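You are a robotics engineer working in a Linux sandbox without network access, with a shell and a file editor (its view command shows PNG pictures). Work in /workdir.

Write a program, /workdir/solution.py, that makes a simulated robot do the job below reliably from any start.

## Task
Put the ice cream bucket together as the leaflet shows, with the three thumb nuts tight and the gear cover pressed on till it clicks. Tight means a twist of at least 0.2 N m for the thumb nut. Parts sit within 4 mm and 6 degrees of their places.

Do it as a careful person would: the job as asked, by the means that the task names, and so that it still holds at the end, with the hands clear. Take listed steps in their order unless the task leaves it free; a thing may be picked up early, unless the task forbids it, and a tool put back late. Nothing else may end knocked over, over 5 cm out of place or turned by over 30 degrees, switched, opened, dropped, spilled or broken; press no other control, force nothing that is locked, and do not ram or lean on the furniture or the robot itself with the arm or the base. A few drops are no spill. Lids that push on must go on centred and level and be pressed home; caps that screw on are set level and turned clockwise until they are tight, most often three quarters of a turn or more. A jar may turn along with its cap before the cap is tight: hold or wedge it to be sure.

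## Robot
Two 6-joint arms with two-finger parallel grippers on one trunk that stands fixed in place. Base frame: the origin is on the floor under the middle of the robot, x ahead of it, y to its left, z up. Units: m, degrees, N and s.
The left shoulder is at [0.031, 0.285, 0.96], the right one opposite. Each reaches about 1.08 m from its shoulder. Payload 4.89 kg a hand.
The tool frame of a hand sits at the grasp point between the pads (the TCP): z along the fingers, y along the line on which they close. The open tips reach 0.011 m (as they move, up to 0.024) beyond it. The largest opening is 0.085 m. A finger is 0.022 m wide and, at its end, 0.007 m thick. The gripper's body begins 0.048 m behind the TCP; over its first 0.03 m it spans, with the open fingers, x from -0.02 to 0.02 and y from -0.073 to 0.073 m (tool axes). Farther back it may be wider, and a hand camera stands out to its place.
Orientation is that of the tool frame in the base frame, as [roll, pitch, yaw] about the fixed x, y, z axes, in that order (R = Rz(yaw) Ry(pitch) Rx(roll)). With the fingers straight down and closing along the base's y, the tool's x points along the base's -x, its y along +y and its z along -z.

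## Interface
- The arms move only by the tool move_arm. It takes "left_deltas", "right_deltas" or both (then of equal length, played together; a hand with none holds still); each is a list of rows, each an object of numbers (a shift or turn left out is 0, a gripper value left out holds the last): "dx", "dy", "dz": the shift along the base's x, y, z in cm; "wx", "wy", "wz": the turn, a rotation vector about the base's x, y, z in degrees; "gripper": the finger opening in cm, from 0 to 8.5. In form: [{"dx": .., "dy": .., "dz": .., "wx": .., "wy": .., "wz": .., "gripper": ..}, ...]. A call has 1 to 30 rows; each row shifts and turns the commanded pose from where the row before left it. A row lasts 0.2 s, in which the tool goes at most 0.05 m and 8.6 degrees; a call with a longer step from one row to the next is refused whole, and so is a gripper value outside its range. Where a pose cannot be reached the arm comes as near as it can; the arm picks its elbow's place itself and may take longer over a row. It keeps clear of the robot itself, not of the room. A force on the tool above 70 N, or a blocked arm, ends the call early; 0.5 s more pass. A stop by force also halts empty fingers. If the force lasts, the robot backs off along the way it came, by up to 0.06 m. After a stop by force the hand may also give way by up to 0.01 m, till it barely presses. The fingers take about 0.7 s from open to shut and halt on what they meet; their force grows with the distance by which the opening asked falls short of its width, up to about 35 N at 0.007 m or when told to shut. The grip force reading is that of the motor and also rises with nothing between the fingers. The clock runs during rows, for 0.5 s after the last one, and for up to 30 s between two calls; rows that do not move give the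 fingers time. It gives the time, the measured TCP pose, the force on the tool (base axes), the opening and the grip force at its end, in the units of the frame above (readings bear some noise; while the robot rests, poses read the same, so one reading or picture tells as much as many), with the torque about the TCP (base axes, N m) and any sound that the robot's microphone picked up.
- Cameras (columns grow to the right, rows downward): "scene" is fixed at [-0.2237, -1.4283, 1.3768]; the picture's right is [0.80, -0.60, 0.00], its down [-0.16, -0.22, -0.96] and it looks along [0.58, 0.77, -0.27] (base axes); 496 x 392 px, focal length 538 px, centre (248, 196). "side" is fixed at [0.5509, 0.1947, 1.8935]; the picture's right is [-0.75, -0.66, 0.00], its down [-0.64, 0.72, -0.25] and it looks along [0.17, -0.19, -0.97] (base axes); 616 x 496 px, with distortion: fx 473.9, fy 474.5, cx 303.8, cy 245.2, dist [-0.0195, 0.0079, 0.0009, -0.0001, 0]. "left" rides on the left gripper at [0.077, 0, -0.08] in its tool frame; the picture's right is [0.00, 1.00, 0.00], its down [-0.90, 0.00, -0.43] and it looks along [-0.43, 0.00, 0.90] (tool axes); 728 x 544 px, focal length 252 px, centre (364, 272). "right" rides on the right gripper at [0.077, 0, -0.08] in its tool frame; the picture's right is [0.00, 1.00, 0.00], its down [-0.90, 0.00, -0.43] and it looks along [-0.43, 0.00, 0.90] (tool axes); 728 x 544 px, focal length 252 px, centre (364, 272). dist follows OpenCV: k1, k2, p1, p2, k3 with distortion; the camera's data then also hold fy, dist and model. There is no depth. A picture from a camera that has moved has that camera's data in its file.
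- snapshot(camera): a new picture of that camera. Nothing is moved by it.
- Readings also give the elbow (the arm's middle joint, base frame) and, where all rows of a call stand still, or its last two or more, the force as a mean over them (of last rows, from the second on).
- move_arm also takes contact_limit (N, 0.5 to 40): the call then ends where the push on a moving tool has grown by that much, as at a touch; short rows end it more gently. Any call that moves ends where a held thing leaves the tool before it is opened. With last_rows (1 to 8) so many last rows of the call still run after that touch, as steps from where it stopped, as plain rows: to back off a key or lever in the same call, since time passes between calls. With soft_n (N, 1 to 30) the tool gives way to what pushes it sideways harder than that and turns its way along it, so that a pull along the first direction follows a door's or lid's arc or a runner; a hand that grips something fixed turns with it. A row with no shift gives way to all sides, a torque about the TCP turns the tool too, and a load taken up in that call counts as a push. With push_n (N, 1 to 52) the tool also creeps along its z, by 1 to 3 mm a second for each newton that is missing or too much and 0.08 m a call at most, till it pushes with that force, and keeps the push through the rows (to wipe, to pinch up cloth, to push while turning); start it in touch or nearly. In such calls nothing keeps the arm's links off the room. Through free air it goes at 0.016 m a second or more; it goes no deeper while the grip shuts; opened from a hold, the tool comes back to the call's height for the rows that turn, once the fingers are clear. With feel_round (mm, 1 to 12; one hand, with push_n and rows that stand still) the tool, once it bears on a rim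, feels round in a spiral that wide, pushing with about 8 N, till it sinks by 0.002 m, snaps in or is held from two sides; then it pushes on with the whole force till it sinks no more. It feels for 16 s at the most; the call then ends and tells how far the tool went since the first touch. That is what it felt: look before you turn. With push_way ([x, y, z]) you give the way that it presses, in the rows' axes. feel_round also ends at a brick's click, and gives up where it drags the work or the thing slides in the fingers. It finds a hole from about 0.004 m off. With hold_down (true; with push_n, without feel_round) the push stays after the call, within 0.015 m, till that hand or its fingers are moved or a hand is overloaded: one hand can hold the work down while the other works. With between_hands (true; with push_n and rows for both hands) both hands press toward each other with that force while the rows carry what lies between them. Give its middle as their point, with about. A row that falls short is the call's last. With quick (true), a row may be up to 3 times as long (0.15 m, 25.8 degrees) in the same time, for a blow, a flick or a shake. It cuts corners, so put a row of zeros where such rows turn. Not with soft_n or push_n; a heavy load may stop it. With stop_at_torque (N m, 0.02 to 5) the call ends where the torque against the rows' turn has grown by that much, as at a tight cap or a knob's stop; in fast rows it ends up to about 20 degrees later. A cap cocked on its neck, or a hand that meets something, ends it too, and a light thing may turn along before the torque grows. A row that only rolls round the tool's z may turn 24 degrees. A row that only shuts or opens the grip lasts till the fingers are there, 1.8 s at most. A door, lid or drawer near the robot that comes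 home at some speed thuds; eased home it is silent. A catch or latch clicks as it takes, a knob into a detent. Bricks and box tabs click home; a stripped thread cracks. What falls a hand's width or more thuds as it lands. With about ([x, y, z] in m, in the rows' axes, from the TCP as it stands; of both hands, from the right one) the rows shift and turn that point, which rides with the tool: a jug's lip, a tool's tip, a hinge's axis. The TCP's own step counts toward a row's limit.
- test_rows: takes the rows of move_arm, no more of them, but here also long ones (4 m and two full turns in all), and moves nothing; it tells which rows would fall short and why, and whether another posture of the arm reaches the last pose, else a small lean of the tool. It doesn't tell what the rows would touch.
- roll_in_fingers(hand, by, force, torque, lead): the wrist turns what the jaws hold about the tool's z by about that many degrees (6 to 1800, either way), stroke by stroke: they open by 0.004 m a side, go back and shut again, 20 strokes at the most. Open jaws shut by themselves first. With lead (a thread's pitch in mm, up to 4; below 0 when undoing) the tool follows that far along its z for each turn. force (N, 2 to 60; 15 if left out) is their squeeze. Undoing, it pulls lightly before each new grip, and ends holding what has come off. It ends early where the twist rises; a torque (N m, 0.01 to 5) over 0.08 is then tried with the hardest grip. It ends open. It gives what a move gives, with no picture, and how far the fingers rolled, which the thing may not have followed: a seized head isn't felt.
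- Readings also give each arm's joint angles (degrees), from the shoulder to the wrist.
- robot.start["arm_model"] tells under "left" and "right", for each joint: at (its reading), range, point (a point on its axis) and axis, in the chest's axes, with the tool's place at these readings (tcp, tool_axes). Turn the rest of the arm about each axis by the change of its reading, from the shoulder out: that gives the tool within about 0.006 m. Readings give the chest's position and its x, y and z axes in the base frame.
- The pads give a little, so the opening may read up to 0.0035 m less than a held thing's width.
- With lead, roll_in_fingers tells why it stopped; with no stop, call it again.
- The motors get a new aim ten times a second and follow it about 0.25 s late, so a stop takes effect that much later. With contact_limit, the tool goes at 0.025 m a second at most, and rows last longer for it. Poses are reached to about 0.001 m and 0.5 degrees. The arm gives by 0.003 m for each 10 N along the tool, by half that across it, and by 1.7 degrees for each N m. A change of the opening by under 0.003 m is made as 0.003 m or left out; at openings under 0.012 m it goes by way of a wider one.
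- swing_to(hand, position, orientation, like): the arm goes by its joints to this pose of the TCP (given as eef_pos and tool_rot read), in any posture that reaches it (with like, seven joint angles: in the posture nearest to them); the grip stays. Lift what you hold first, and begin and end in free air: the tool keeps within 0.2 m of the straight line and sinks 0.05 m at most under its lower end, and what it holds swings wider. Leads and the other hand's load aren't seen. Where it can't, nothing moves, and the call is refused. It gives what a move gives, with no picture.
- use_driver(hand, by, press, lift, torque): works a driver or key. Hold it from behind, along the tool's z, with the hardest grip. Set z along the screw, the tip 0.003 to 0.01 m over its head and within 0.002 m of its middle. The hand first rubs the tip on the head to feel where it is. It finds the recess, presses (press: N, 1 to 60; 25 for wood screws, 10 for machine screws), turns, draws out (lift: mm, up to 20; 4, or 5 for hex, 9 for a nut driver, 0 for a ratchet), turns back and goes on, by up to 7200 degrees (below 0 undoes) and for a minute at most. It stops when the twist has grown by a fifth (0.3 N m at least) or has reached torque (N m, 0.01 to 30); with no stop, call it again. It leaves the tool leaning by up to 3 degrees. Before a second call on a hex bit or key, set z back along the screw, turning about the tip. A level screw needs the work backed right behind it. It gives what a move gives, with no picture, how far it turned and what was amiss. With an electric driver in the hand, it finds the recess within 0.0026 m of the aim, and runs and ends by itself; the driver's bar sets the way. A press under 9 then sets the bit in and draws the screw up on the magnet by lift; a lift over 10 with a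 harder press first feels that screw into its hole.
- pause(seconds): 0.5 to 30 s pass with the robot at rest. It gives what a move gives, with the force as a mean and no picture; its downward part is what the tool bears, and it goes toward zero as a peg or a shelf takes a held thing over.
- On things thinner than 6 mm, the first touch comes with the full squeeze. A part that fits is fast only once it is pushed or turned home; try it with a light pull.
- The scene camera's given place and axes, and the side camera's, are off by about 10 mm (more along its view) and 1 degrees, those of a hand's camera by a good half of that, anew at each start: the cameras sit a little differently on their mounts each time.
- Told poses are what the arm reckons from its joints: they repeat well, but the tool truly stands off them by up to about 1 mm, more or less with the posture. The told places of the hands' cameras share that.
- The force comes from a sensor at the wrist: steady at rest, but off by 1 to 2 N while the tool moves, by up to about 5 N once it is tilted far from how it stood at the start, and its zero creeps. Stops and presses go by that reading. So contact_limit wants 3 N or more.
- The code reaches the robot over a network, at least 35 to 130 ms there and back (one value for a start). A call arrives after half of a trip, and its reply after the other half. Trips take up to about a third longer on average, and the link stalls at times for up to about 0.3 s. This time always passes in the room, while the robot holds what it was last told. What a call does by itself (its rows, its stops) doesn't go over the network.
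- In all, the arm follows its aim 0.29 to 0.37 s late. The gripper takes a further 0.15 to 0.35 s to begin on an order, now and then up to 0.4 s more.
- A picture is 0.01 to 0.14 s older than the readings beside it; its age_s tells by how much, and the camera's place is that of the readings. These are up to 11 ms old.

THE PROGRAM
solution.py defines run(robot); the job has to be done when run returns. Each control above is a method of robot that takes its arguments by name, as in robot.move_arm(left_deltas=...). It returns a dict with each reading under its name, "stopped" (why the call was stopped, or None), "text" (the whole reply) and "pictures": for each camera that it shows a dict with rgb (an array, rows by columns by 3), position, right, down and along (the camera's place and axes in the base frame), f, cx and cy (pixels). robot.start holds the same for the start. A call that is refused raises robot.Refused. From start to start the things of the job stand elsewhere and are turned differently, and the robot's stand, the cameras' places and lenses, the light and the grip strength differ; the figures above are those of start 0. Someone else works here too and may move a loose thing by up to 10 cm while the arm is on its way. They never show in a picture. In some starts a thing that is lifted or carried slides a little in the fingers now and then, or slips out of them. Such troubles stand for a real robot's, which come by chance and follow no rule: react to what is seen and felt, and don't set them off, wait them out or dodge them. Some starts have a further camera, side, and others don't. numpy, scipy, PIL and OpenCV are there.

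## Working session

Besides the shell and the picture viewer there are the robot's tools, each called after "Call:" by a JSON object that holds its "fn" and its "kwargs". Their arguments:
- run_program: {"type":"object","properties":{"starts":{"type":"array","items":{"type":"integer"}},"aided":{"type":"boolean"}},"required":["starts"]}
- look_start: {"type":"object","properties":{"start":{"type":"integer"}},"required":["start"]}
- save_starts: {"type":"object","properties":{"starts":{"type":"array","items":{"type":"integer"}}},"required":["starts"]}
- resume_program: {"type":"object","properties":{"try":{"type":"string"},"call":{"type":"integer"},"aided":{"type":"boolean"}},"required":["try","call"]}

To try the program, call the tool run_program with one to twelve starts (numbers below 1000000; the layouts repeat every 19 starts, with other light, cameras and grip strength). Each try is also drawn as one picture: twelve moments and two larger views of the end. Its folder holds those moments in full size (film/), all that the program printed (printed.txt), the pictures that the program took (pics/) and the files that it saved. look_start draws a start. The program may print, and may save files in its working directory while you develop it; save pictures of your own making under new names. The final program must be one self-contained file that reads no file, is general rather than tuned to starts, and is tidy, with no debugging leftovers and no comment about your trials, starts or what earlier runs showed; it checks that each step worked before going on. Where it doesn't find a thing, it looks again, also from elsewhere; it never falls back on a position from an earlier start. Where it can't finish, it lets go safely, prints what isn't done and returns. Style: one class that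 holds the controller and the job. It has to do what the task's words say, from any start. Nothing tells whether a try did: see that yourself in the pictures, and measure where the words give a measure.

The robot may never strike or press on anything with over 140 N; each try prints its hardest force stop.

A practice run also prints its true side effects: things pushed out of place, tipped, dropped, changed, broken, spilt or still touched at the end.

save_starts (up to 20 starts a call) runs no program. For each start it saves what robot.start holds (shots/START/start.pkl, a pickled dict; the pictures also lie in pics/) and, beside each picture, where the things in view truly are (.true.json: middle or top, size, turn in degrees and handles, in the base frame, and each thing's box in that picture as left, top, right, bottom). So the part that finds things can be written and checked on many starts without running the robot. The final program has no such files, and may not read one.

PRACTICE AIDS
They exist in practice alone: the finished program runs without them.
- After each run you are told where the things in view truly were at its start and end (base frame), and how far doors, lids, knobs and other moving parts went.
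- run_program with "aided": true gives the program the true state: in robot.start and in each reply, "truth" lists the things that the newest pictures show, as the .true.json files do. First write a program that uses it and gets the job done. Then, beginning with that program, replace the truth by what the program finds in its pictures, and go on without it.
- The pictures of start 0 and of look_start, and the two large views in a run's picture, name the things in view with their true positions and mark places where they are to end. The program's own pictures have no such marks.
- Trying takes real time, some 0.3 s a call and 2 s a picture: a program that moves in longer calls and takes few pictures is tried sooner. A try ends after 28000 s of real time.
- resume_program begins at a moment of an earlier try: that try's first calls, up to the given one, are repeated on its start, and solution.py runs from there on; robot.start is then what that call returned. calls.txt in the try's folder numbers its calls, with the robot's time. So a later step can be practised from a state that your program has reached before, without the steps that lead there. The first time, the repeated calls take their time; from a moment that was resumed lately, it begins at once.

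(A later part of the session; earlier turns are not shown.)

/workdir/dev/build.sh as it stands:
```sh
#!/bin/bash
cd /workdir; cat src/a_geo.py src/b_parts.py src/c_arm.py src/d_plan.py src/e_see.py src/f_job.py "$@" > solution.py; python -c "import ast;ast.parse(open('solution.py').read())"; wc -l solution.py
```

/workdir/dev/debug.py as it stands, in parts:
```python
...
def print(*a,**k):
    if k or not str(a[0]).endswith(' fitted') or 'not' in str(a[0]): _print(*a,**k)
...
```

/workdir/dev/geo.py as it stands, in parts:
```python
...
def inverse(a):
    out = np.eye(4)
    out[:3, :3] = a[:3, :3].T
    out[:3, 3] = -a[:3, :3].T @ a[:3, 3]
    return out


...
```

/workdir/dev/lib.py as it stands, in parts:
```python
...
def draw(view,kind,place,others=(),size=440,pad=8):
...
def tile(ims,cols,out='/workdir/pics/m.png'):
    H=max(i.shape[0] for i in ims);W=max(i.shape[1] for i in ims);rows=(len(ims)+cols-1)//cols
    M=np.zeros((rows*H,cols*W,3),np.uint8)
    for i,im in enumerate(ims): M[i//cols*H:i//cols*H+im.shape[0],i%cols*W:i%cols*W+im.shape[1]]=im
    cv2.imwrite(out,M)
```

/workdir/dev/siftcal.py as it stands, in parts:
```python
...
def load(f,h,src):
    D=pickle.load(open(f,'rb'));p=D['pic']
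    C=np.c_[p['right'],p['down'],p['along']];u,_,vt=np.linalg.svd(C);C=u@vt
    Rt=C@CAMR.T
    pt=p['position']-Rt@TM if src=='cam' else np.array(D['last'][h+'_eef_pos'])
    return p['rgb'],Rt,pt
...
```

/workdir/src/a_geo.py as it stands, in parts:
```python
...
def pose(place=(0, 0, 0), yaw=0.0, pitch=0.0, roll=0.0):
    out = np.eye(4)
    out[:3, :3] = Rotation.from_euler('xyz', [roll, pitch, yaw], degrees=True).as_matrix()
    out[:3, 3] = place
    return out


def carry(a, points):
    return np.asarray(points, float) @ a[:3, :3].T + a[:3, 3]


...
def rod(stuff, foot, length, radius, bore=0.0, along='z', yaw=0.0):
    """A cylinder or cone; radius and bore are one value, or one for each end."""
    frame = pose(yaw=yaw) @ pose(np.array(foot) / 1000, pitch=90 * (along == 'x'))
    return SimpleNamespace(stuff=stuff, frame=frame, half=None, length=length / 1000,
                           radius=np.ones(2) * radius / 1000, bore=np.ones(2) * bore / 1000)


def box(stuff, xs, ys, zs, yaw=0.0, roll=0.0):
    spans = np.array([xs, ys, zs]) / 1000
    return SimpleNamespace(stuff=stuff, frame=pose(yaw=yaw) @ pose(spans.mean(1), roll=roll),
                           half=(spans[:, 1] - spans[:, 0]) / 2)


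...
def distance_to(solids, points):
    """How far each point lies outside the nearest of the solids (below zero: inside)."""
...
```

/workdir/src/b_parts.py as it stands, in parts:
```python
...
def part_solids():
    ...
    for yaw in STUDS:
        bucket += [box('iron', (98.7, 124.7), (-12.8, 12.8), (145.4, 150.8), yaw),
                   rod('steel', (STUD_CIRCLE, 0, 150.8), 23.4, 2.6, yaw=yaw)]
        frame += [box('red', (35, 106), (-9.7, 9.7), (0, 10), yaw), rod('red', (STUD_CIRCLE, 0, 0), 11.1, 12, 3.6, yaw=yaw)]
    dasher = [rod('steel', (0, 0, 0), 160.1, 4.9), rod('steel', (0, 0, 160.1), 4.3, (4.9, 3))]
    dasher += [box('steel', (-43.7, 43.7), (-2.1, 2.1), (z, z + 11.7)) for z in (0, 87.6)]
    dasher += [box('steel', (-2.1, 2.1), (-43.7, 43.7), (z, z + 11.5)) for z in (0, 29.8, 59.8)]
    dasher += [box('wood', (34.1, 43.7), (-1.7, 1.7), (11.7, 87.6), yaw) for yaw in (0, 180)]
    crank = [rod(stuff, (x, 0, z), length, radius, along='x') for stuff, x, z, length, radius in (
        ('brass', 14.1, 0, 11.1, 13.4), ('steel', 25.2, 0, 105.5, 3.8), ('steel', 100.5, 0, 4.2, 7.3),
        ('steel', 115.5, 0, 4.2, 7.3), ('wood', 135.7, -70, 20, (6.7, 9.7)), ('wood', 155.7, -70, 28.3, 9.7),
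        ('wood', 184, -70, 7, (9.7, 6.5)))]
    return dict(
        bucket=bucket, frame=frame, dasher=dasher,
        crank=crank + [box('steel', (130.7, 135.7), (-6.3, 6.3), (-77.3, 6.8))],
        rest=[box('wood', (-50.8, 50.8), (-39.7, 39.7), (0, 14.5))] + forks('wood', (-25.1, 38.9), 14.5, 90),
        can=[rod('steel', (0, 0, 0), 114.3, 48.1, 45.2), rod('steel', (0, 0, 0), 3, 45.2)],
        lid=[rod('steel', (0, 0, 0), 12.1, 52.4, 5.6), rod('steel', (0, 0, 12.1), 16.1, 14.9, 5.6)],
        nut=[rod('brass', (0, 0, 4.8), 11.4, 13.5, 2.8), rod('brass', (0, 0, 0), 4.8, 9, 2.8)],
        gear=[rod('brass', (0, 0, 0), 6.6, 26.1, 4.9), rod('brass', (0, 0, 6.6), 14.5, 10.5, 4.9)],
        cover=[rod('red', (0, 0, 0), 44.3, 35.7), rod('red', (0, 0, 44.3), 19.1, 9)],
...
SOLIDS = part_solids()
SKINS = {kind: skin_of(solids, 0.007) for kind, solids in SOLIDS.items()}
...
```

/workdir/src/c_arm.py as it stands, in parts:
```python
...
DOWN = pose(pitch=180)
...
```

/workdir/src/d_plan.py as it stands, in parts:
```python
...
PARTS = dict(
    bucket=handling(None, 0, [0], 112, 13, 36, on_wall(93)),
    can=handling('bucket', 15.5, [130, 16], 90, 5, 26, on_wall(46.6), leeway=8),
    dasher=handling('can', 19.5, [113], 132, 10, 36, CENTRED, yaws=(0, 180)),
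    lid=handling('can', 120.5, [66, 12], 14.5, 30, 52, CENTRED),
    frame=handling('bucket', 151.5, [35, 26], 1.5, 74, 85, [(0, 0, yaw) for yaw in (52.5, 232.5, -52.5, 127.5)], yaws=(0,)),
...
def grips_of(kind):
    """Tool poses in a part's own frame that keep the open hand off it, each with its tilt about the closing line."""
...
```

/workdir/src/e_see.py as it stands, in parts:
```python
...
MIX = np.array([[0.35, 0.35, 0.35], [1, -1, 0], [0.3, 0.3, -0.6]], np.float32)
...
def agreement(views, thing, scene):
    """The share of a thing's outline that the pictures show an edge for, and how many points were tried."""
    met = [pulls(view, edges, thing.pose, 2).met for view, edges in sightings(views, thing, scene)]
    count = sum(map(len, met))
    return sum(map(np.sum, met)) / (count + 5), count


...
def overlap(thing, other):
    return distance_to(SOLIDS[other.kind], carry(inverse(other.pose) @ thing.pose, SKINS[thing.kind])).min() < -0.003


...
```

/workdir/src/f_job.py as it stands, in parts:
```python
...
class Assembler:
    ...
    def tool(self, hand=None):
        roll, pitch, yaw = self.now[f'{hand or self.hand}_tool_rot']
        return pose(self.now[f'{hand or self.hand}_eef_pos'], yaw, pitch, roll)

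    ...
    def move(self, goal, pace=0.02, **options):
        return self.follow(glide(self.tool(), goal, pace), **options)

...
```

View /workdir/runs/012_start4/film/06_104s.png

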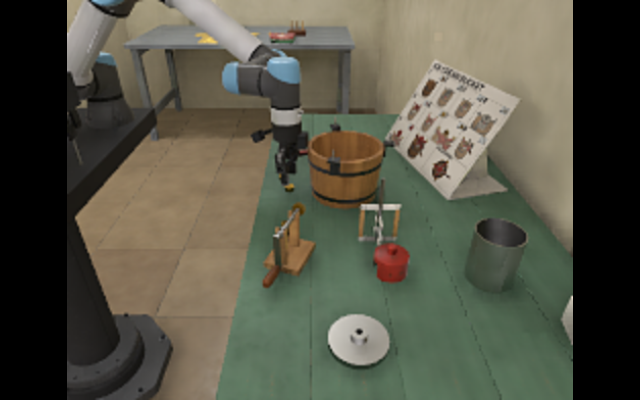

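```bash
cd /workdir && cat > dev/probe2.py <<'E'

def run(robot):
    A=Assembler(robot);A.hand='left'
    def at(x,z,yaw): return pose((x,0.3,z),yaw)@DOWN
    for gap in (0.046,0.0):
      for yaw in ((0,30,60,90,135,180) if gap else (0,90)):
        A.move(at(0.42,0.95,yaw),0.04,gap=gap);out=[];x=0.42
        for d in (150,130,110,95,85,80,75,70,60,50,40,30,20,0):
            A.move(at(x,A.tool()[2,3],yaw),0.04);A.move(at(x,0.74-d/1000,yaw),0.04)
            A.move(at(0.7,0.74-d/1000,yaw),0.004,contact_limit=3)
            t=A.tool()[0,3];out.append(f'{d}:{1000*t:.0f}');x=t-0.012
        A.move(at(0.42,0.74,yaw),0.04)
        print(gap,yaw,' '.join(out))
E
dev/build.sh dev/probe2.py
```

```text
1558 solution.py
```

Call:
{"fn": "run_program", "kwargs": {"starts": [4], "aided": true}}

```text
start 4: the program ran to its end; ended at 527 s after 361 calls; force stops 1, the hardest at 70 N; side effects: none; picture: runs/013_start4/film.png
truly, at the start (base frame, m): ice cream bucket middle [0.861, 0.031, 0.827], turned 176.0 degrees; cream can middle [1.127, -0.313, 0.797], turned -169.0 degrees; dasher middle [0.913, -0.191, 0.822], turned 0.0 degrees; can lid middle [0.843, -0.476, 0.754], turned -16.0 degrees; gear frame middle [0.823, 0.311, 0.763], turned -84.0 degrees; crown gear middle [0.679, 0.518, 0.751], turned -121.0 degrees; bucket crank middle [0.705, -0.279, 0.802], turned -111.0 degrees; gear cover middle [0.926, -0.294, 0.773], turned -167.0 degrees; thumb nut middle [0.698, 0.035, 0.748], turned -179.0 degrees; thumb nut middle [0.678, 0.095, 0.748], turned -45.0 degrees; thumb nut middle [0.659, -0.06, 0.748], turned -179.0 degrees; crank rest middle [0.716, -0.25, 0.792], turned -111.0 degrees
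truly, at the end (base frame, m): ice cream bucket middle [0.861, 0.031, 0.827], turned 176.0 degrees; cream can middle [1.127, -0.313, 0.797], turned -169.0 degrees; dasher middle [0.913, -0.191, 0.822], turned 0.0 degrees; can lid middle [0.843, -0.476, 0.754], turned -16.0 degrees; gear frame middle [0.823, 0.311, 0.763], turned -84.0 degrees; crown gear middle [0.679, 0.518, 0.751], turned -121.0 degrees; bucket crank middle [0.705, -0.279, 0.802], turned -111.0 degrees; gear cover middle [0.926, -0.294, 0.773], turned -167.0 degrees; thumb nut middle [0.698, 0.035, 0.748], turned -179.0 degrees; thumb nut middle [0.678, 0.095, 0.748], turned -45.0 degrees; thumb nut middle [0.659, -0.06, 0.748], turned -179.0 degrees; crank rest middle [0.716, -0.25, 0.792], turned -111.0 degrees
0.046 0 150:582 130:563 110:566 95:565 85:565 80:599 75:598 70:599 60:600 50:601 40:601 30:603 20:605 0:607
0.046 30 150:582 130:562 110:564 95:564 85:565 80:574 75:575 70:575 60:577 50:578 40:579 30:580 20:590 0:594
0.046 60 150:582 130:578 110:565 95:554 85:554 80:554 75:555 70:556 60:558 50:560 40:562 30:565 20:576 0:583
0.046 90 150:581 130:581 110:568 95:554 85:551 80:550 75:551 70:552 60:555 50:557 40:560 30:563 20:574 0:582
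0.046 135 150:581 130:564 110:540 95:545 85:548 80:563 75:562 70:563 60:565 50:566 40:569 30:571 20:582 0:587
0.046 180 150:599 130:601 110:600 95:597 85:595 80:600 75:599 70:599 60:598 50:599 40:599 30:600 20:603 0:604
0.0 0 150:582 130:563 110:565 95:565 85:565 80:598 75:599 70:599 60:600 50:601 40:601 30:603 20:604 0:607
0.0 90 150:581 130:581 110:575 95:562 85:557 80:557 75:557 70:556 60:558 50:569 40:574 30:583 20:594 0:606
```

```bash
cd /workdir && python - <<'E'
import re
for f in ('a_geo','b_parts','c_arm'):
    s=open(f'src/{f}.py').read()
    s=re.sub(r"\b(rod|box|forks)\((?:'[a-z]*'|stuff), ",r"\1(",s)
    s=s.replace("stuff=stuff, ","")
    if f=='b_parts':
        a=s.index("    crank = [rod(");b=s.index("    return dict(")
        s=s[:a]+"""    crank = [rod((x, 0, z), length, radius, along='x') for x, z, length, radius in (
        (14.1, 0, 11.1, 13.4), (25.2, 0, 105.5, 3.8), (100.5, 0, 4.2, 7.3), (115.5, 0, 4.2, 7.3),
        (135.7, -70, 20, (6.7, 9.7)), (155.7, -70, 28.3, 9.7), (184, -70, 7, (9.7, 6.5)))]
"""+s[b:]
    if f=='c_arm':
        s=s.replace("box((-14, 14), (0.8 * y, y + 17), (-60, tip - 37), yaw)","box((-16, 16), (0.8 * y, y + 19), (-60, tip - 37), yaw)")
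        s=s.replace("""    bulk = [rod((0, 0, -190), 110, 42), box((58, 112), (-25, 25), (-125, -70)),
            box((30, 90), (-10, 10), (-150, -100))]""","""    bulk = [rod((0, 0, -190), 110, 42), box((58, 112), (-25, 25), (-125, -70)), box((-55, 58), (-18, 18), (-125, -80)),
            box((30, 90), (-10, 10), (-150, -100))]""")
    open(f'src/{f}.py','w').write(s)
s=open('src/e_see.py').read()
s=s.replace("""    return distance_to(SOLIDS[other.kind], carry(inverse(other.pose) @ thing.pose, SKINS[thing.kind])).min() < -0.003
""","""    depths = distance_to(SOLIDS[other.kind], carry(inverse(other.pose) @ thing.pose, SKINS[thing.kind]))
    return depths.min() < -0.003 or np.median(depths) < 0.004
""")
open('src/e_see.py','w').write(s)
E
grep -n "stuff\|'hand'" src/*.py; (python dev/fake.py 20 22 23 24 25 > /tmp/d1.txt 2>&1 & python dev/fake.py 26 27 28 29 33 > /tmp/d2.txt 2>&1; wait); cat /tmp/d1.txt /tmp/d2.txt | cut -c1-230;  dev/build.sh dev/debug.py
```

```text
20 11s rows 1785 nut:l0/22 >(0.63 0.25) bucket:r0/30 pull(-0.10 0.04)->(0.69 -0.02) can:r30/67 >(0.87 -0.15) can:r0/36 dasher:r0/33 lid:r0/29 frame:l10/45 nut:l0/33 nut:l0/30 nut:l0/32 gear:l0/36 crank:r0/31 (5 views) cover:r0/39
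22 15s rows 1728 bucket:r0/38 pull(-0.06 0.02)->(0.72 -0.08) can:r30/63 >(0.92 -0.25) can:r0/36 dasher:r30/70 >(0.90 -0.22) dasher:r0/34 lid:r0/30 frame:l10/46 nut:l0/35 nut:l0/27 nut:r0/35 gear:l0/39 crank:r29/38 (4 views) cover:
23 21s rows 2035 nut:l0/25 >(0.68 0.18) nut:l0/26 >(0.68 0.13) nut:l10/35 >(0.73 0.18) bucket:r0/32 pull(-0.12 -0.08)->(0.73 -0.05) can:r50/86 >(0.70 -0.50) can:r0/32 dasher:r0/38 lid:r0/29 frame:l10/45 nut:l0/36 nut:r0/37 nut:l0/
24 8s rows 1682 bucket:r0/34 pull(-0.04 0.06)->(0.74 -0.04) can:r40/79 >(0.93 -0.25) can:r0/38 dasher:r0/35 lid:r0/31 frame:l10/47 nut:r0/45 nut:l0/38 nut:l0/27 gear:l0/39 crank:r0/31 (5 views) cover:r0/27
25 8s rows 1846 nut:l0/25 >(0.68 0.13) nut:l0/24 >(0.68 0.23) bucket:r0/30 pull(-0.10 0.08)->(0.75 -0.06) can:r0/38 dasher:r0/33 lid:r10/41 frame:l10/45 nut:r0/38 nut:l0/33 nut:l0/30 gear:l0/40 crank:r0/31 (5 views) cover:r0/36
26 11s rows 1778 nut:l0/25 >(0.73 0.18) bucket:r0/40 pull(-0.14 0.02)->(0.69 -0.03) can:r0/36 dasher:r0/30 lid:r40/81 >(0.95 -0.43) lid:r0/31 frame:l10/41 nut:l0/32 nut:l0/29 nut:l0/35 gear:l0/36 crank:r29/32 (5 views) cover:r0/32
27 10s rows 2151 cover:r0/32 >(0.95 -0.42) nut:l0/24 >(0.68 0.15) dasher:r0/33 >(0.70 -0.57) crank:r29/31 >(0.82 -0.30) bucket:r0/45 pull(-0.12 0.00)->(0.74 -0.06) can:r40/79 >(0.85 -0.40) can:r0/35 dasher:r0/31 lid:r0/29 frame:l1
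28 8s rows 1824 crank:r29/30 >(0.63 -0.65) nut:l0/25 >(0.73 0.15) bucket:r0/33 pull(-0.12 -0.04)->(0.73 -0.07) can:r20/66 dasher:r0/30 lid:r10/40 frame:l10/43 nut:l0/35 nut:l0/34 nut:r0/35 gear:l0/38 crank:r29/34 (5 views) cover:r
29 9s rows 1786 crank:r19/38 >(0.61 -0.63) nut:l0/23 >(0.63 0.15) bucket:r10/48 pull(-0.14 0.00)->(0.70 -0.01) can:r0/38 dasher:r0/31 lid:r0/28 frame:l10/46 nut:l0/33 nut:l0/27 nut:l0/35 gear:l0/36 crank:r29/32 (5 views) cover:r0/
33 11s rows 1593 can:r10/54 dasher:r0/30 lid:r0/40 frame:l10/48 nut:l20/70 >(0.90 0.10) nut:l0/41 nut:l0/28 nut:r0/38 gear:l0/37 crank:r0/41 (5 views) cover:r0/29
1631 solution.py
```

```bash
cd /workdir && sed -i 's/box((-16, 16), (0.8 \* y, y + 19)/box((-14, 14), (0.8 * y, y + 19)/' src/c_arm.py && python - <<'E'
exec(open('/workdir/dev/lib.py').read())
from collections import Counter
for k in PARTS: print(k,sorted(Counter(t for g,t in grips_of(k)).items()))
E
dev/build.sh dev/debug.py
```

```text
bucket [(0, 30), (10, 72), (20, 72), (30, 72), (40, 60)]
can [(0, 48), (10, 96), (20, 96), (30, 96), (40, 96), (50, 96)]
dasher [(0, 24), (10, 48), (20, 48), (30, 48), (40, 48), (50, 48), (60, 48)]
lid [(0, 24), (10, 48), (20, 48), (30, 48), (40, 48), (50, 48), (60, 48)]
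frame [(0, 4), (10, 4), (20, 4), (30, 4), (40, 4), (50, 4), (60, 4)]
nut [(0, 24), (10, 48), (20, 48), (30, 48), (40, 48), (50, 48), (60, 48)]
gear [(0, 24), (10, 48), (20, 48), (30, 48), (40, 48), (50, 48), (60, 48)]
crank [(0, 6), (10, 12), (20, 12), (30, 12), (40, 12), (50, 12), (60, 12)]
cover [(0, 24), (10, 48), (20, 48), (30, 48), (40, 48), (50, 48), (60, 48)]
1631 solution.py
```

Call:
{"fn": "run_program", "kwargs": {"starts": [14,3,4,13], "aided": true}}

```text
start 14: the program ran to its end; ended at 1056 s after 334 calls; force stops 0; side effects: none; picture: runs/014_start14/film.png
truly, at the start (base frame, m): ice cream bucket middle [0.748, -0.033, 0.827], turned 1.0 degrees; cream can middle [0.975, -0.158, 0.797], turned -17.0 degrees; dasher middle [0.796, -0.234, 0.822], turned -20.0 degrees; can lid middle [0.97, -0.367, 0.754], turned -145.0 degrees; gear frame middle [0.835, 0.291, 0.763], turned -98.0 degrees; crown gear middle [0.642, 0.418, 0.751], turned 103.0 degrees; bucket crank middle [0.634, -0.409, 0.802], turned -117.0 degrees; gear cover middle [0.781, -0.391, 0.773], turned 1.0 degrees; thumb nut middle [0.609, 0.282, 0.748], turned -61.0 degrees; thumb nut middle [0.961, 0.03, 0.748], turned 115.0 degrees; thumb nut middle [0.63, 0.194, 0.748], turned 80.0 degrees; crank rest middle [0.649, -0.381, 0.792], turned -117.0 degrees
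truly, at the end (base frame, m): ice cream bucket middle [0.747, -0.033, 0.827], turned 1.0 degrees; cream can middle [0.759, -0.033, 0.813], turned -2.0 degrees; dasher middle [0.759, -0.032, 0.842], turned 1.0 degrees; can lid middle [0.759, -0.033, 0.875], turned -129.0 degrees; gear frame middle [0.754, -0.033, 0.915], turned 1.0 degrees; crown gear middle [0.759, -0.033, 0.915], turned 59.0 degrees; bucket crank middle [0.862, -0.031, 0.896], turned 0.0 degrees; gear cover middle [0.76, -0.033, 0.937], turned -3.0 degrees; thumb nut middle [0.79, -0.142, 0.912], turned -123.0 degrees; thumb nut middle [0.786, 0.077, 0.912], turned 89.0 degrees; thumb nut middle [0.646, -0.035, 0.912], turned 30.0 degrees; crank rest middle [0.649, -0.381, 0.792], turned -117.0 degrees
the nut is not where it was; trying again
built 11 t 1056 cpu 61 calls 334

start 3: the program ran to its end; ended at 864 s after 349 calls; force stops 0; side effects: none; picture: runs/014_start3/film.png
truly, at the start (base frame, m): ice cream bucket middle [0.77, -0.097, 0.827], turned -28.0 degrees; cream can middle [1.056, -0.253, 0.797], turned 118.0 degrees; dasher middle [1.026, -0.104, 0.822], turned -92.0 degrees; can lid middle [0.923, -0.47, 0.754], turned 105.0 degrees; gear frame middle [0.915, 0.258, 0.763], turned -93.0 degrees; crown gear middle [0.718, 0.353, 0.751], turned -148.0 degrees; bucket crank middle [0.792, -0.38, 0.766], turned -88.0 degrees; gear cover middle [0.75, -0.577, 0.773], turned -42.0 degrees; thumb nut middle [0.752, 0.136, 0.748], turned 81.0 degrees; thumb nut middle [0.706, 0.189, 0.748], turned 17.0 degrees; thumb nut middle [0.657, 0.19, 0.748], turned -172.0 degrees; crank rest middle [0.703, -0.411, 0.792], turned -90.0 degrees
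truly, at the end (base frame, m): ice cream bucket middle [0.731, -0.077, 0.827], turned -26.0 degrees; cream can middle [0.742, -0.083, 0.813], turned 126.0 degrees; dasher middle [0.741, -0.083, 0.842], turned -131.0 degrees; can lid middle [0.742, -0.082, 0.875], turned 138.0 degrees; gear frame middle [0.745, -0.078, 0.913], turned -131.0 degrees; crown gear middle [0.718, 0.353, 0.751], turned -148.0 degrees; bucket crank middle [0.95, -0.552, 0.766], turned -28.0 degrees; gear cover middle [0.75, -0.577, 0.773], turned -42.0 degrees; thumb nut middle [0.799, -0.165, 0.752], turned -84.0 degrees; thumb nut middle [0.676, 0.1, 0.748], turned 18.0 degrees; thumb nut middle [0.657, 0.19, 0.748], turned -172.0 degrees; crank rest middle [0.703, -0.411, 0.792], turned -90.0 degrees
the nut does not get tight; trying again
the crank is not where it was; trying again
the crank is not where it was; trying again
the crank is not where it was; trying again
the nut could not be fitted. Not done: nut, nut, nut, gear, crank, cover
built 5 t 864 cpu 345 calls 349

start 4: the program ran to its end; ended at 1171 s after 444 calls; force stops 0; side effects: none; picture: runs/014_start4/film.png
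truly, at the start (base frame, m): ice cream bucket middle [0.861, 0.031, 0.827], turned 176.0 degrees; cream can middle [1.127, -0.313, 0.797], turned -169.0 degrees; dasher middle [0.913, -0.191, 0.822], turned 0.0 degrees; can lid middle [0.843, -0.476, 0.754], turned -16.0 degrees; gear frame middle [0.823, 0.311, 0.763], turned -84.0 degrees; crown gear middle [0.679, 0.518, 0.751], turned -121.0 degrees; bucket crank middle [0.705, -0.279, 0.802], turned -111.0 degrees; gear cover middle [0.926, -0.294, 0.773], turned -167.0 degrees; thumb nut middle [0.698, 0.035, 0.748], turned -179.0 degrees; thumb nut middle [0.678, 0.095, 0.748], turned -45.0 degrees; thumb nut middle [0.659, -0.06, 0.748], turned -179.0 degrees; crank rest middle [0.716, -0.25, 0.792], turned -111.0 degrees
truly, at the end (base frame, m): ice cream bucket middle [0.747, 0.067, 0.827], turned 179.0 degrees; cream can middle [0.735, 0.066, 0.813], turned -144.0 degrees; dasher middle [0.736, 0.067, 0.842], turned -1.0 degrees; can lid middle [0.735, 0.065, 0.875], turned 28.0 degrees; gear frame middle [0.741, 0.067, 0.915], turned 179.0 degrees; crown gear middle [0.736, 0.066, 0.915], turned -151.0 degrees; bucket crank middle [0.633, 0.069, 0.896], turned 179.0 degrees; gear cover middle [0.735, 0.067, 0.937], turned -180.0 degrees; thumb nut middle [0.848, 0.065, 0.912], turned 165.0 degrees; thumb nut middle [0.707, 0.176, 0.912], turned -71.0 degrees; thumb nut middle [0.705, -0.042, 0.912], turned 160.0 degrees
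the nut is not where it was; trying again
the nut slipped out of the fingers; trying again
built 11 t 1171 cpu 70 calls 444

start 13: the program ran to its end; ended at 977 s after 327 calls; force stops 0; side effects: none; picture: runs/014_start13/film.png
truly, at the start (base frame, m): ice cream bucket middle [0.725, 0.021, 0.827], turned -86.0 degrees; cream can middle [0.949, -0.032, 0.797], turned -71.0 degrees; dasher middle [0.69, -0.182, 0.822], turned 60.0 degrees; can lid middle [1.046, -0.258, 0.754], turned 66.0 degrees; gear frame middle [0.809, 0.3, 0.763], turned 84.0 degrees; crown gear middle [0.63, 0.381, 0.751], turned 83.0 degrees; bucket crank middle [0.638, -0.354, 0.802], turned -105.0 degrees; gear cover middle [0.835, -0.31, 0.773], turned 120.0 degrees; thumb nut middle [0.891, 0.117, 0.748], turned -65.0 degrees; thumb nut middle [0.6, 0.308, 0.748], turned -6.0 degrees; thumb nut middle [0.615, 0.515, 0.748], turned -23.0 degrees; crank rest middle [0.646, -0.324, 0.792], turned -105.0 degrees
truly, at the end (base frame, m): ice cream bucket middle [0.688, 0.024, 0.827], turned -83.0 degrees; cream can middle [0.69, 0.012, 0.813], turned -62.0 degrees; dasher middle [0.689, 0.012, 0.842], turned 97.0 degrees; can lid middle [0.689, 0.012, 0.875], turned 88.0 degrees; gear frame middle [0.689, 0.017, 0.915], turned -83.0 degrees; crown gear middle [0.69, 0.012, 0.915], turned 45.0 degrees; bucket crank middle [0.702, -0.089, 0.896], turned -83.0 degrees; gear cover middle [0.689, 0.012, 0.937], turned -83.0 degrees; thumb nut middle [0.801, -0.003, 0.912], turned -105.0 degrees; thumb nut middle [0.675, 0.124, 0.912], turned -61.0 degrees; thumb nut middle [0.585, -0.031, 0.912], turned -110.0 degrees; crank rest middle [0.646,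 -0.324, 0.792], turned -105.0 degrees
the frame is not where it was; trying again
built 11 t 977 cpu 60 calls 327
```

```bash
cd /workdir && grep -a "FOUND\|bucket err\|!!\|frame err\|> " runs/014_start3/log.txt | cut -c1-190 | awk '!/> (let_go|line_up|park|sink|lift)/' | head -48
```

```text
   0    0.0 cpu   0 > take_stock
  30   49.7 cpu  26  FOUND bucket [ 780.2 -102.   739.7] -28 bucket err [-1.3  1.   0.2] dyaw 0.3 lean 0.1/0
  30   49.7 cpu  26  FOUND frame [914.6 252.7 739.7] -93 frame err [-0.1 -0.8 -0.3] dyaw 0.3 lean 0.0/0
  30   49.7 cpu  26  FOUND rest [ 702.9 -410.1  739.9] -90 rest err [-0.1  0.9 -0.1] dyaw 0.1 lean 0.0/0
  30   49.7 cpu  26  FOUND can [1055.2 -251.9  739.9] 0 can err [-0.8  1.1  0.4] lean 0.0/0
  30   49.7 cpu  26  FOUND lid [ 922.8 -469.3  740. ] 0 lid err [-0.2  0.7  0.5] lean 0.0/0
  30   49.7 cpu  26  FOUND cover [ 750.9 -575.8  740. ] 0 cover err [ 0.9  1.2 -0. ] dyaw 42.0 lean 0.0/0
  30   49.7 cpu  26  FOUND dasher [1025.  -103.   739.9] 88 dasher err [-1.   1.   0.4] dyaw -0.3 lean 0.0/0
  30   49.7 cpu  26  FOUND gear [718.1 353.5 739.9] 0 gear err [ 0.1  0.5 -0.1] lean 0.0/0
  30   49.7 cpu  26  FOUND nut [752.4 136.2 739.9] 0 nut err [0.4 0.2 0.4] lean 0.0/0
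  30   49.7 cpu  26  FOUND nut [656.6 190.2 739.9] 0 nut err [-0.4  0.2  0.4] lean 0.0/0
  30   49.7 cpu  26  FOUND nut [706.2 189.1 739.9] 0 nut err [0.2 0.1 0.4] lean 0.0/0
  30   49.7 cpu  26  FOUND crank [ 786.2 -273.3  745. ] -87 crank err [-0.7  1.2 -0.7] dyaw 0.9 lean 28.4/29
  30   49.7 cpu  26 > bring_bucket_near
  30   49.7 cpu  26  > pull_bucket
  30   49.7 cpu  29   > take bucket right tilt 0 cost 32
  32   81.5 cpu  29    ASM buc 0.75/529 moved [ 0.1  0.2 -0.1] [ 0.1 -0.1 -0. ] bucket err [-1.2  1.1  0. ] dyaw 0.3 lean 0.1/0
  34   83.2 cpu  29    ASM buc 0.78/485 moved [ 0.  -0.1 -0. ] [-0.  -0.   0.1] bucket err [-1.2  1.1  0. ] dyaw 0.4 lean 0.1/0
  36   86.6 cpu  29    ASM buc 0.68/366 moved [ 0.1 -0.2 -0.1] [-0.1 -0.  -0. ] bucket err [-1.2  1.  -0.1] dyaw 0.4 lean 0.1/0
  40   95.1 cpu  29   > find_again bucket
  44  100.1 cpu  29    > search_near bucket
  44  100.1 cpu  30  > pull_bucket
  44  100.1 cpu  31   > take bucket right tilt 0 cost 35
  46  105.3 cpu  31    ASM buc 0.73/611 moved [ 0.  -0.1 -0.3] [-0.  -0.1 -0. ] bucket err [  7.2 -17.3  -0.1] dyaw 104.9 lean 0.0/0
  48  107.0 cpu  31    ASM buc 0.76/491 moved [-0.  -0.1  0.3] [-0.  0. -0.] bucket err [  7.2 -17.5   0.2] dyaw 104.9 lean 0.0/0
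  50  110.1 cpu  31    ASM buc 0.67/370 moved [ 0.1  0.4 -0.2] [ 0.1  0.  -0. ] bucket err [  7.3 -17.2  -0.1] dyaw 104.9 lean 0.1/0
  54  117.2 cpu  31   > find_again bucket
  58  122.2 cpu  31    > search_near bucket
  60  126.0 cpu  32    > search_near bucket
  60  126.0 cpu  33 > fit can None
  60  126.0 cpu  34  > shift_aside can
  60  126.0 cpu  34   > take can right tilt 30 cost 63
  69  141.1 cpu  35   > set_down
  76  152.6 cpu  35 > fit can None
  76  152.6 cpu  35  > take can right tilt 0 cost 37
  85  163.9 cpu  36  > insert None 135
  87  167.5 cpu  36   ASM buc 0.55/261 moved [0.1 0.4 0.2] [-0.1 -0.1  0. ] bucket err [18.9  5.5  0.2] dyaw -104.9 lean 0.0/0
  89  169.9 cpu  36    ASM buc 0.57/416 moved [-0.2 -0.2 -0.1] [ 0.   0.  -0.3] bucket err [18.8  5.3  0.1] dyaw -105.2 lean 0.0/0
  91  171.3 cpu  37    ASM buc 0.58/416 moved [0.  0.  0.1] [-0. -0. -0.] bucket err [18.8  5.3  0.2] dyaw -105.2 lean 0.0/0
  93  172.8 cpu  37    ASM buc 0.57/417 moved [0.1 0.1 0. ] [0. 0. 0.] bucket err [18.9  5.4  0.2] dyaw -105.2 lean 0.0/0
  95  178.6 cpu  37    ASM buc 0.65/238 moved [-0.2 -0.3 -0.2] [-0.   0.   0.1] bucket err [18.7  5.1 -0. ] dyaw -105.2 lean 0.0/0
  98  184.8 cpu  37  > confirm can None
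 102  189.6 cpu  37   ASM buc 0.76/477 moved [0.1 0.3 0.1] [-0.   0.   0.1] bucket err [18.8  5.4  0. ] dyaw -105.1 lean 0.0/0
 102  189.6 cpu  37   ASM buc 0.69/582 moved [ 0.  -0.6 -0.1] [ 0.  -0.  -0.1] bucket err [18.8  4.8 -0. ] dyaw -105.2 lean 0.0/0
 102  189.6 cpu  37 > fit dasher None
 102  189.6 cpu  38  > shift_aside dasher
 102  189.6 cpu  38   > take dasher right tilt 30 cost 69
 111  202.1 cpu  39   > set_down
```

```bash
cd /workdir && grep -a -A400 "> tighten" runs/014_start3/log.txt | grep -a "!!\|CHECK\|> " | cut -c1-150 | awk '!/> (let_go|line_up|park|sink|lift)/' | head -70
```

```text
 210  355.4 cpu  48  > tighten nut 75.0
 213  381.8 cpu  48   !! Mishap the nut does not get tight
 213  381.8 cpu  48 > free_hand
 215  385.0 cpu  48 > find_again nut
 219  390.1 cpu  48  > search_near nut
 221  393.2 cpu  48  > search_near nut
 224  401.2 cpu  49  > search_near nut
 224  401.2 cpu  49 > fit nut 75.0
 224  401.2 cpu  49  > shift_aside nut
 224  401.2 cpu  77   > take crank right tilt 28 cost 38
 226  431.9 cpu  77    CHECK 0.61/237 True moved [ 0.6 -0.3 -1.3] crank err [-0.6  0.8 -2.4] dyaw 0.6 lean 28.2/29
 228  434.0 cpu  77    CHECK 0.53/324 True moved [-0.6 -0.3  1.2] crank err [-0.8  0.6 -0.4] dyaw 0.9 lean 28.6/29
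 230  437.1 cpu  77    CHECK 0.57/624 True moved [-0.1  0.3  0.5] crank err [-0.9  0.9 -0.1] dyaw 0.9 lean 28.6/29
 233  440.5 cpu  78   > set_down
 240  452.3 cpu  78    CHECK 0.54/323 True moved [-0.1  0.1  0.5] crank err [-0.4  0.2 -0.6] dyaw -0.3 lean 28.6/29
 240  452.3 cpu  78 > fit nut 75.0
 240  452.3 cpu  78  > shift_aside nut
 240  452.3 cpu 109   > take crank right tilt 29 cost 38
 243  490.0 cpu 109    > search_near crank
 243  490.0 cpu 111    CHECK 0.44/234 True moved [0. 0. 0.] crank err [-0.4  0.2 -0.6] dyaw -0.3 lean 28.6/29
 243  490.0 cpu 111    !! Mishap the crank is not where it was
 243  490.0 cpu 111   > free_hand
 245  495.4 cpu 111   > find_again crank
 249  500.2 cpu 112    > search_near crank
 249  500.2 cpu 114 > fit nut 75.0
 249  500.2 cpu 114  > shift_aside nut
 249  500.2 cpu 145   > take crank right tilt 29 cost 38
 251  533.4 cpu 145    > search_near crank
 251  533.4 cpu 147    CHECK 0.41/236 True moved [-1.  -0.6  0.1] crank err [-0.1  0.1 -1.2] dyaw -0.8 lean 28.6/29
 251  533.4 cpu 147    !! Mishap the crank is not where it was
 251  533.4 cpu 147   > free_hand
 253  538.8 cpu 147   > find_again crank
 257  543.6 cpu 147    > search_near crank
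 257  543.6 cpu 149 > fit nut 75.0
 257  543.6 cpu 150  > shift_aside nut
 257  543.6 cpu 180   > take crank right tilt 29 cost 38
 259  577.8 cpu 180    > search_near crank
 259  577.8 cpu 182    CHECK 0.27/236 True moved [0. 0. 0.] crank err [ 0.9  0.5 -2.1] dyaw -0.6 lean 28.6/29
 259  577.8 cpu 182    !! Mishap the crank is not where it was
 259  577.8 cpu 182   > free_hand
 261  583.1 cpu 182   > find_again crank
 265  588.1 cpu 182    > search_near crank
 265  588.1 cpu 185 > fit nut 75.0
 265  588.1 cpu 185  > shift_aside nut
 265  588.1 cpu 216   > take crank right tilt 29 cost 38
 267  621.3 cpu 216    CHECK 0.41/233 True moved [ 0.3 -0.3  0.9] crank err [ 0.3  0.3 -0.9] dyaw -0.6 lean 28.5/29
 269  623.6 cpu 216    CHECK 0.67/233 True moved [-0.8  0.2  0.4] crank err [-0.2  0.6 -0.7] dyaw -0.6 lean 28.4/29
 271  626.6 cpu 216    CHECK 0.66/249 True moved [-0.3  0.4  0.5] crank err [-0.4  1.  -0.4] dyaw -0.5 lean 28.3/29
 274  630.2 cpu 216   > set_down
 281  642.3 cpu 217    CHECK 0.79/242 True moved [-0.3  0.   1.6] crank err [-0.5  1.5 -0.5] dyaw -0.4 lean 28.1/29
 281  642.3 cpu 217 > fit nut 75.0
 281  642.3 cpu 217  > shift_aside nut
 281  642.3 cpu 248   > take nut left tilt 0 cost 25
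 284  679.6 cpu 248    CHECK 0.67/62 True moved [ 0.  -0.2  0. ] nut err [ 0.2 -0.1  0.4] lean 0.0/0
 286  682.1 cpu 248    CHECK 0.81/67 True moved [-0.7 -0.6 -0. ] nut err [-0.5 -0.8  0.4] lean 0.0/0
 288  685.1 cpu 248    CHECK 0.68/67 True moved [-0. -0.  0.] nut err [-0.5 -0.8  0.4] lean 0.0/0
 291  689.4 cpu 248   > set_down
 298  700.1 cpu 248    CHECK 0.82/66 True moved [ 0.5 -0.1  0. ] nut err [-0.5 -0.1  0.5] lean 0.0/0
 298  700.1 cpu 248 > fit nut 75.0
 298  700.1 cpu 249  > shift_aside nut
 298  700.1 cpu 281   > take nut left tilt 0 cost 25
 300  732.2 cpu 281    CHECK 0.69/62 True moved [0.6 0.1 0. ] nut err [0.  0.  0.5] lean 0.0/0
 302  734.5 cpu 281    CHECK 0.81/67 True moved [-0.5 -0.3 -0. ] nut err [-0.5 -0.3  0.5] lean 0.0/0
 304  737.6 cpu 281    CHECK 0.65/66 True moved [-0.4 -0.1 -0. ] nut err [-0.8 -0.4  0.5] lean 0.0/0
 307  741.2 cpu 281   > set_down
 314  752.2 cpu 281    CHECK 0.82/67 True moved [ 0.3 -1.1  0. ] nut err [-0.7 -0.1  0.5] lean 0.0/0
 314  752.2 cpu 281 > fit nut 75.0
 314  752.2 cpu 281  > shift_aside nut
 314  752.2 cpu 312   > take nut left tilt 0 cost 24
 316  784.4 cpu 312    CHECK 0.67/61 True moved [ 0.2  0.2 -0. ] nut err [-0.5  0.1  0.5] lean 0.0/0
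```

```bash
cd /workdir && cat >> dev/lib.py <<'E'
def run_views(d):
    """views of a debug run by call number, each with the scene as it was thought to be before the look"""
    S=pickle.load(open(f'{d}/end.pkl','rb'));V=pickle.load(open(f'{d}/views.pkl','rb'))
    files=[f for f in sorted(glob.glob(f'{d}/pics/*.json')) if 'true' not in f and ('left' in f[-10:] or 'right' in f[-10:])]
    cams=[(f,np.array(json.load(open(f))['position'])) for f in files];out={};k=0
    for n,h,T,g,f,c,tr,th,ld in V:
        p=(T@S['lenses'][h].told)[:3,3]
        m=[i for i in range(k,len(cams)) if np.linalg.norm(cams[i][1]-p)<0.0004 and h in cams[i][0][-10:]]
        # the last of a run of equal pictures belongs to the snapshot
        i=m[0]
        while i+1 in m: i+=1
        k=max(k,m[0]);out[n]=(cams[i][0][:-5]+'.png',h,T,g,f,c,tr,th,ld,S['lenses'][h])
    return out
def get_view(R,n):
    fn,h,T,g,f,c,tr,th,ld,lens=R[n];rgb=cv2.imread(fn)[...,::-1].copy()
    image=cv2.GaussianBlur(rgb.astype(np.float32)@MIX.T,(0,0),0.6)
    v=SimpleNamespace(hand=h,tool=T,gap=g,lens=lens,rgb=rgb,focal=f,centre=c,clear=None,image=image*np.float32(110/np.percentile(image[::4,::4,0],65)),file=fn,truth=tr)
    return v,[SimpleNamespace(kind=k,pose=p.copy()) for k,p in th]
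def pick(th,kind,near=None):
    c=[t for t in th if t.kind==kind];t=c[0] if near is None else min(c,key=lambda t:np.linalg.norm(t.pose[:2,3]-near))
    return t,[o for o in th if o is not t]
E
python - <<'E'
exec(open('/workdir/dev/lib.py').read())
R=run_views('runs/014_start3');ims=[]
for n in (259,228,281):
    v,th=get_view(R,n);t,o=pick(th,'crank');print(n,v.file,agreement([v],t,th));ims.append(draw(v,'crank',t.pose,o))
for n in (219,221,224):
    v,th=get_view(R,n);ims.append(cv2.resize(v.rgb[...,::-1],(440,329)))
tile(ims,3)
E
```

```text
Traceback (most recent call last):
  File "<stdin>", line 2, in <module>
  File "<string>", line 54, in run_views
IndexError: list index out of range
```

View /workdir/pics/m.png

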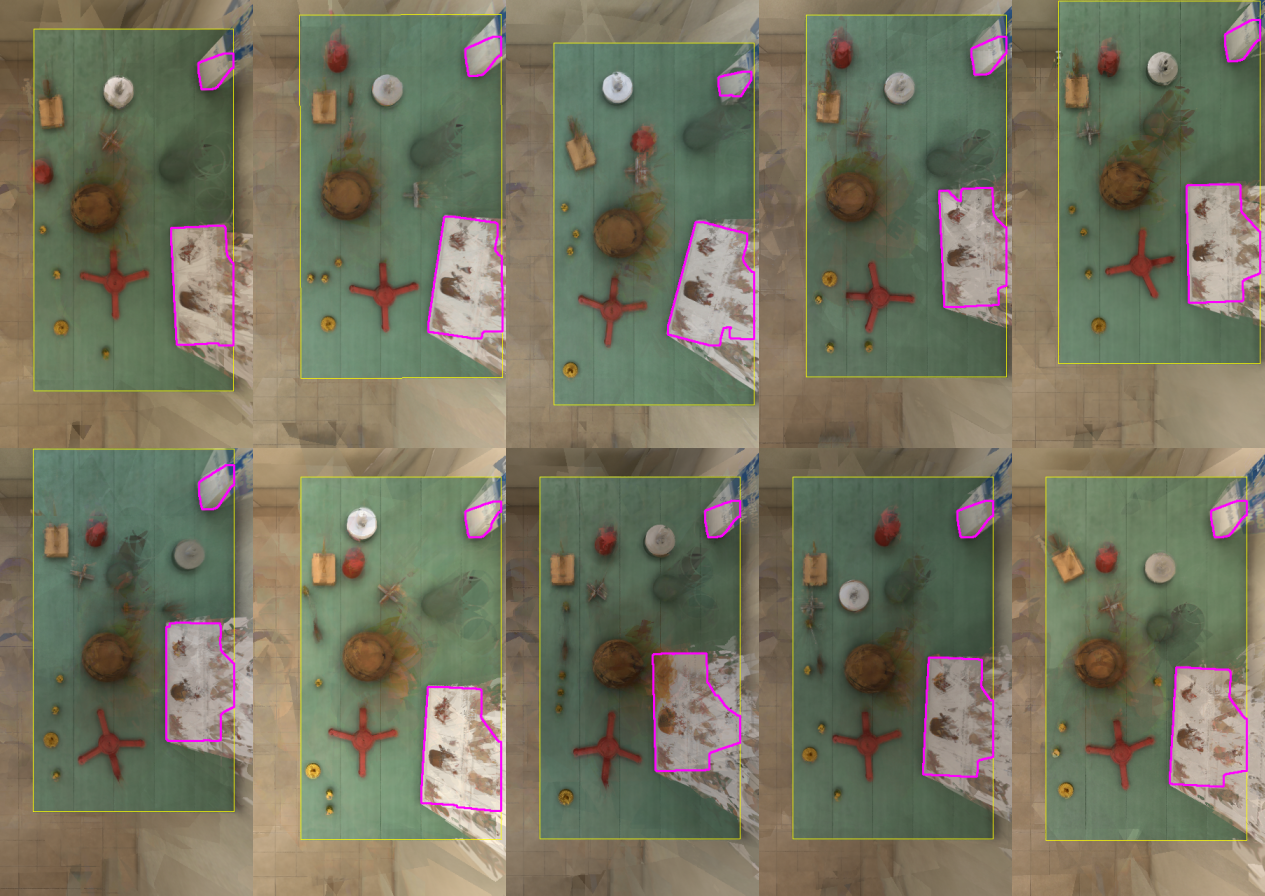

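```bash
cd /workdir && ls runs/014_start3/pics | wc -l; ls runs/014_start3/pics | sed -n '1,16p' | tr '\n' ' '; ls runs/014_start3/pics | tail -5 | tr '\n' ' '; cat runs/014_start3/pics/$(ls runs/014_start3/pics | grep json | grep -v true| tail -1) | head -c 600; grep -c snapshot runs/014_start3/calls.txt; du -sh runs/014_start3
```

```text
278
000_left.json 000_left.png 000_right.json 000_right.png 000_scene.json 000_scene.png 000_side.json 000_side.png 003_left.json 003_left.png 006_left.json 006_left.png 008_left.json 008_left.png 010_left.json 010_left.png 382_left.png 384_left.json 384_left.png 389_left.json 389_left.png {"position": [0.6001, 0.1185, 0.8936], "right": [0.2563, 0.9666, 0.0021], "down": [0.8724, -0.2322, 0.4302], "along": [0.4163, -0.1083, -0.9027], "f": 251.7, "cx": 364.0, "cy": 272.0, "age_s": 0.05}135
78M	runs/014_start3
```

```bash
cd /workdir && python - <<'E'
s=open('dev/lib.py').read()
a=s.index("    files=[f for f in sorted(glob.glob(f'{d}/pics/*.json'))");b=s.index("def get_view")
s=s[:a]+"""    files=sorted((f for f in glob.glob(f'{d}/pics/*.json') if 'true' not in f and '/000_' not in f),key=lambda f:int(os.path.basename(f).split('_')[0]))[-len(V):]
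    return {n:(fn[:-5]+'.png',h,T,g,f,c,tr,th,ld,S['lenses'][h]) for fn,(n,h,T,g,f,c,tr,th,ld) in zip(files,V)}
"""+s[b:]
open('dev/lib.py','w').write(s)
exec(s)
R=run_views('runs/014_start3');ims=[]
D=[(n,1000*((r[2]@r[9].told)[:3,3]-json.load(open(r[0][:-4]+'.json'))['position'])) for n,r in R.items()]
print(np.round(np.percentile([np.linalg.norm(d) for n,d in D],[50,90,100]),2),[(n,d) for n,d in D if np.linalg.norm(d)>0.3][:12])
for n in (259,228,281):
    v,th=get_view(R,n);t,o=pick(th,'crank');print(n,v.file,agreement([v],t,th));ims.append(draw(v,'crank',t.pose,o))
for n in (219,221,224):
    v,th=get_view(R,n);ims.append(cv2.resize(v.rgb[...,::-1],(440,329)))
tile(ims,3)
E
```

```text
[0.57 1.26 2.88] [(3, array([ 0.17, -0.18,  0.18])), (7, array([-0.58,  0.15, -0.12])), (9, array([-0.58, -0.1 ,  0.53])), (11, array([1.73, 0.06, 0.11])), (13, array([-0.54,  2.09,  0.03])), (15, array([0.5 , 2.8 , 0.45])), (20, array([ 0.07,  0.23, -0.49])), (22, array([-0.36,  0.43, -0.32])), (24, array([-0.54,  0.25, -0.2 ])), (26, array([-0.05, -0.85, -0.22])), (28, array([-0.95, -0.17, -0.28])), (30, array([-1.06, -0.92, -0.39]))]
259 runs/014_start3/pics/297_right.png (np.float64(0.2697095435684647), 236)
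228 runs/014_start3/pics/263_right.png (np.float64(0.4316109422492401), 324)
281 runs/014_start3/pics/320_right.png (np.float64(0.2627118644067797), 231)
```

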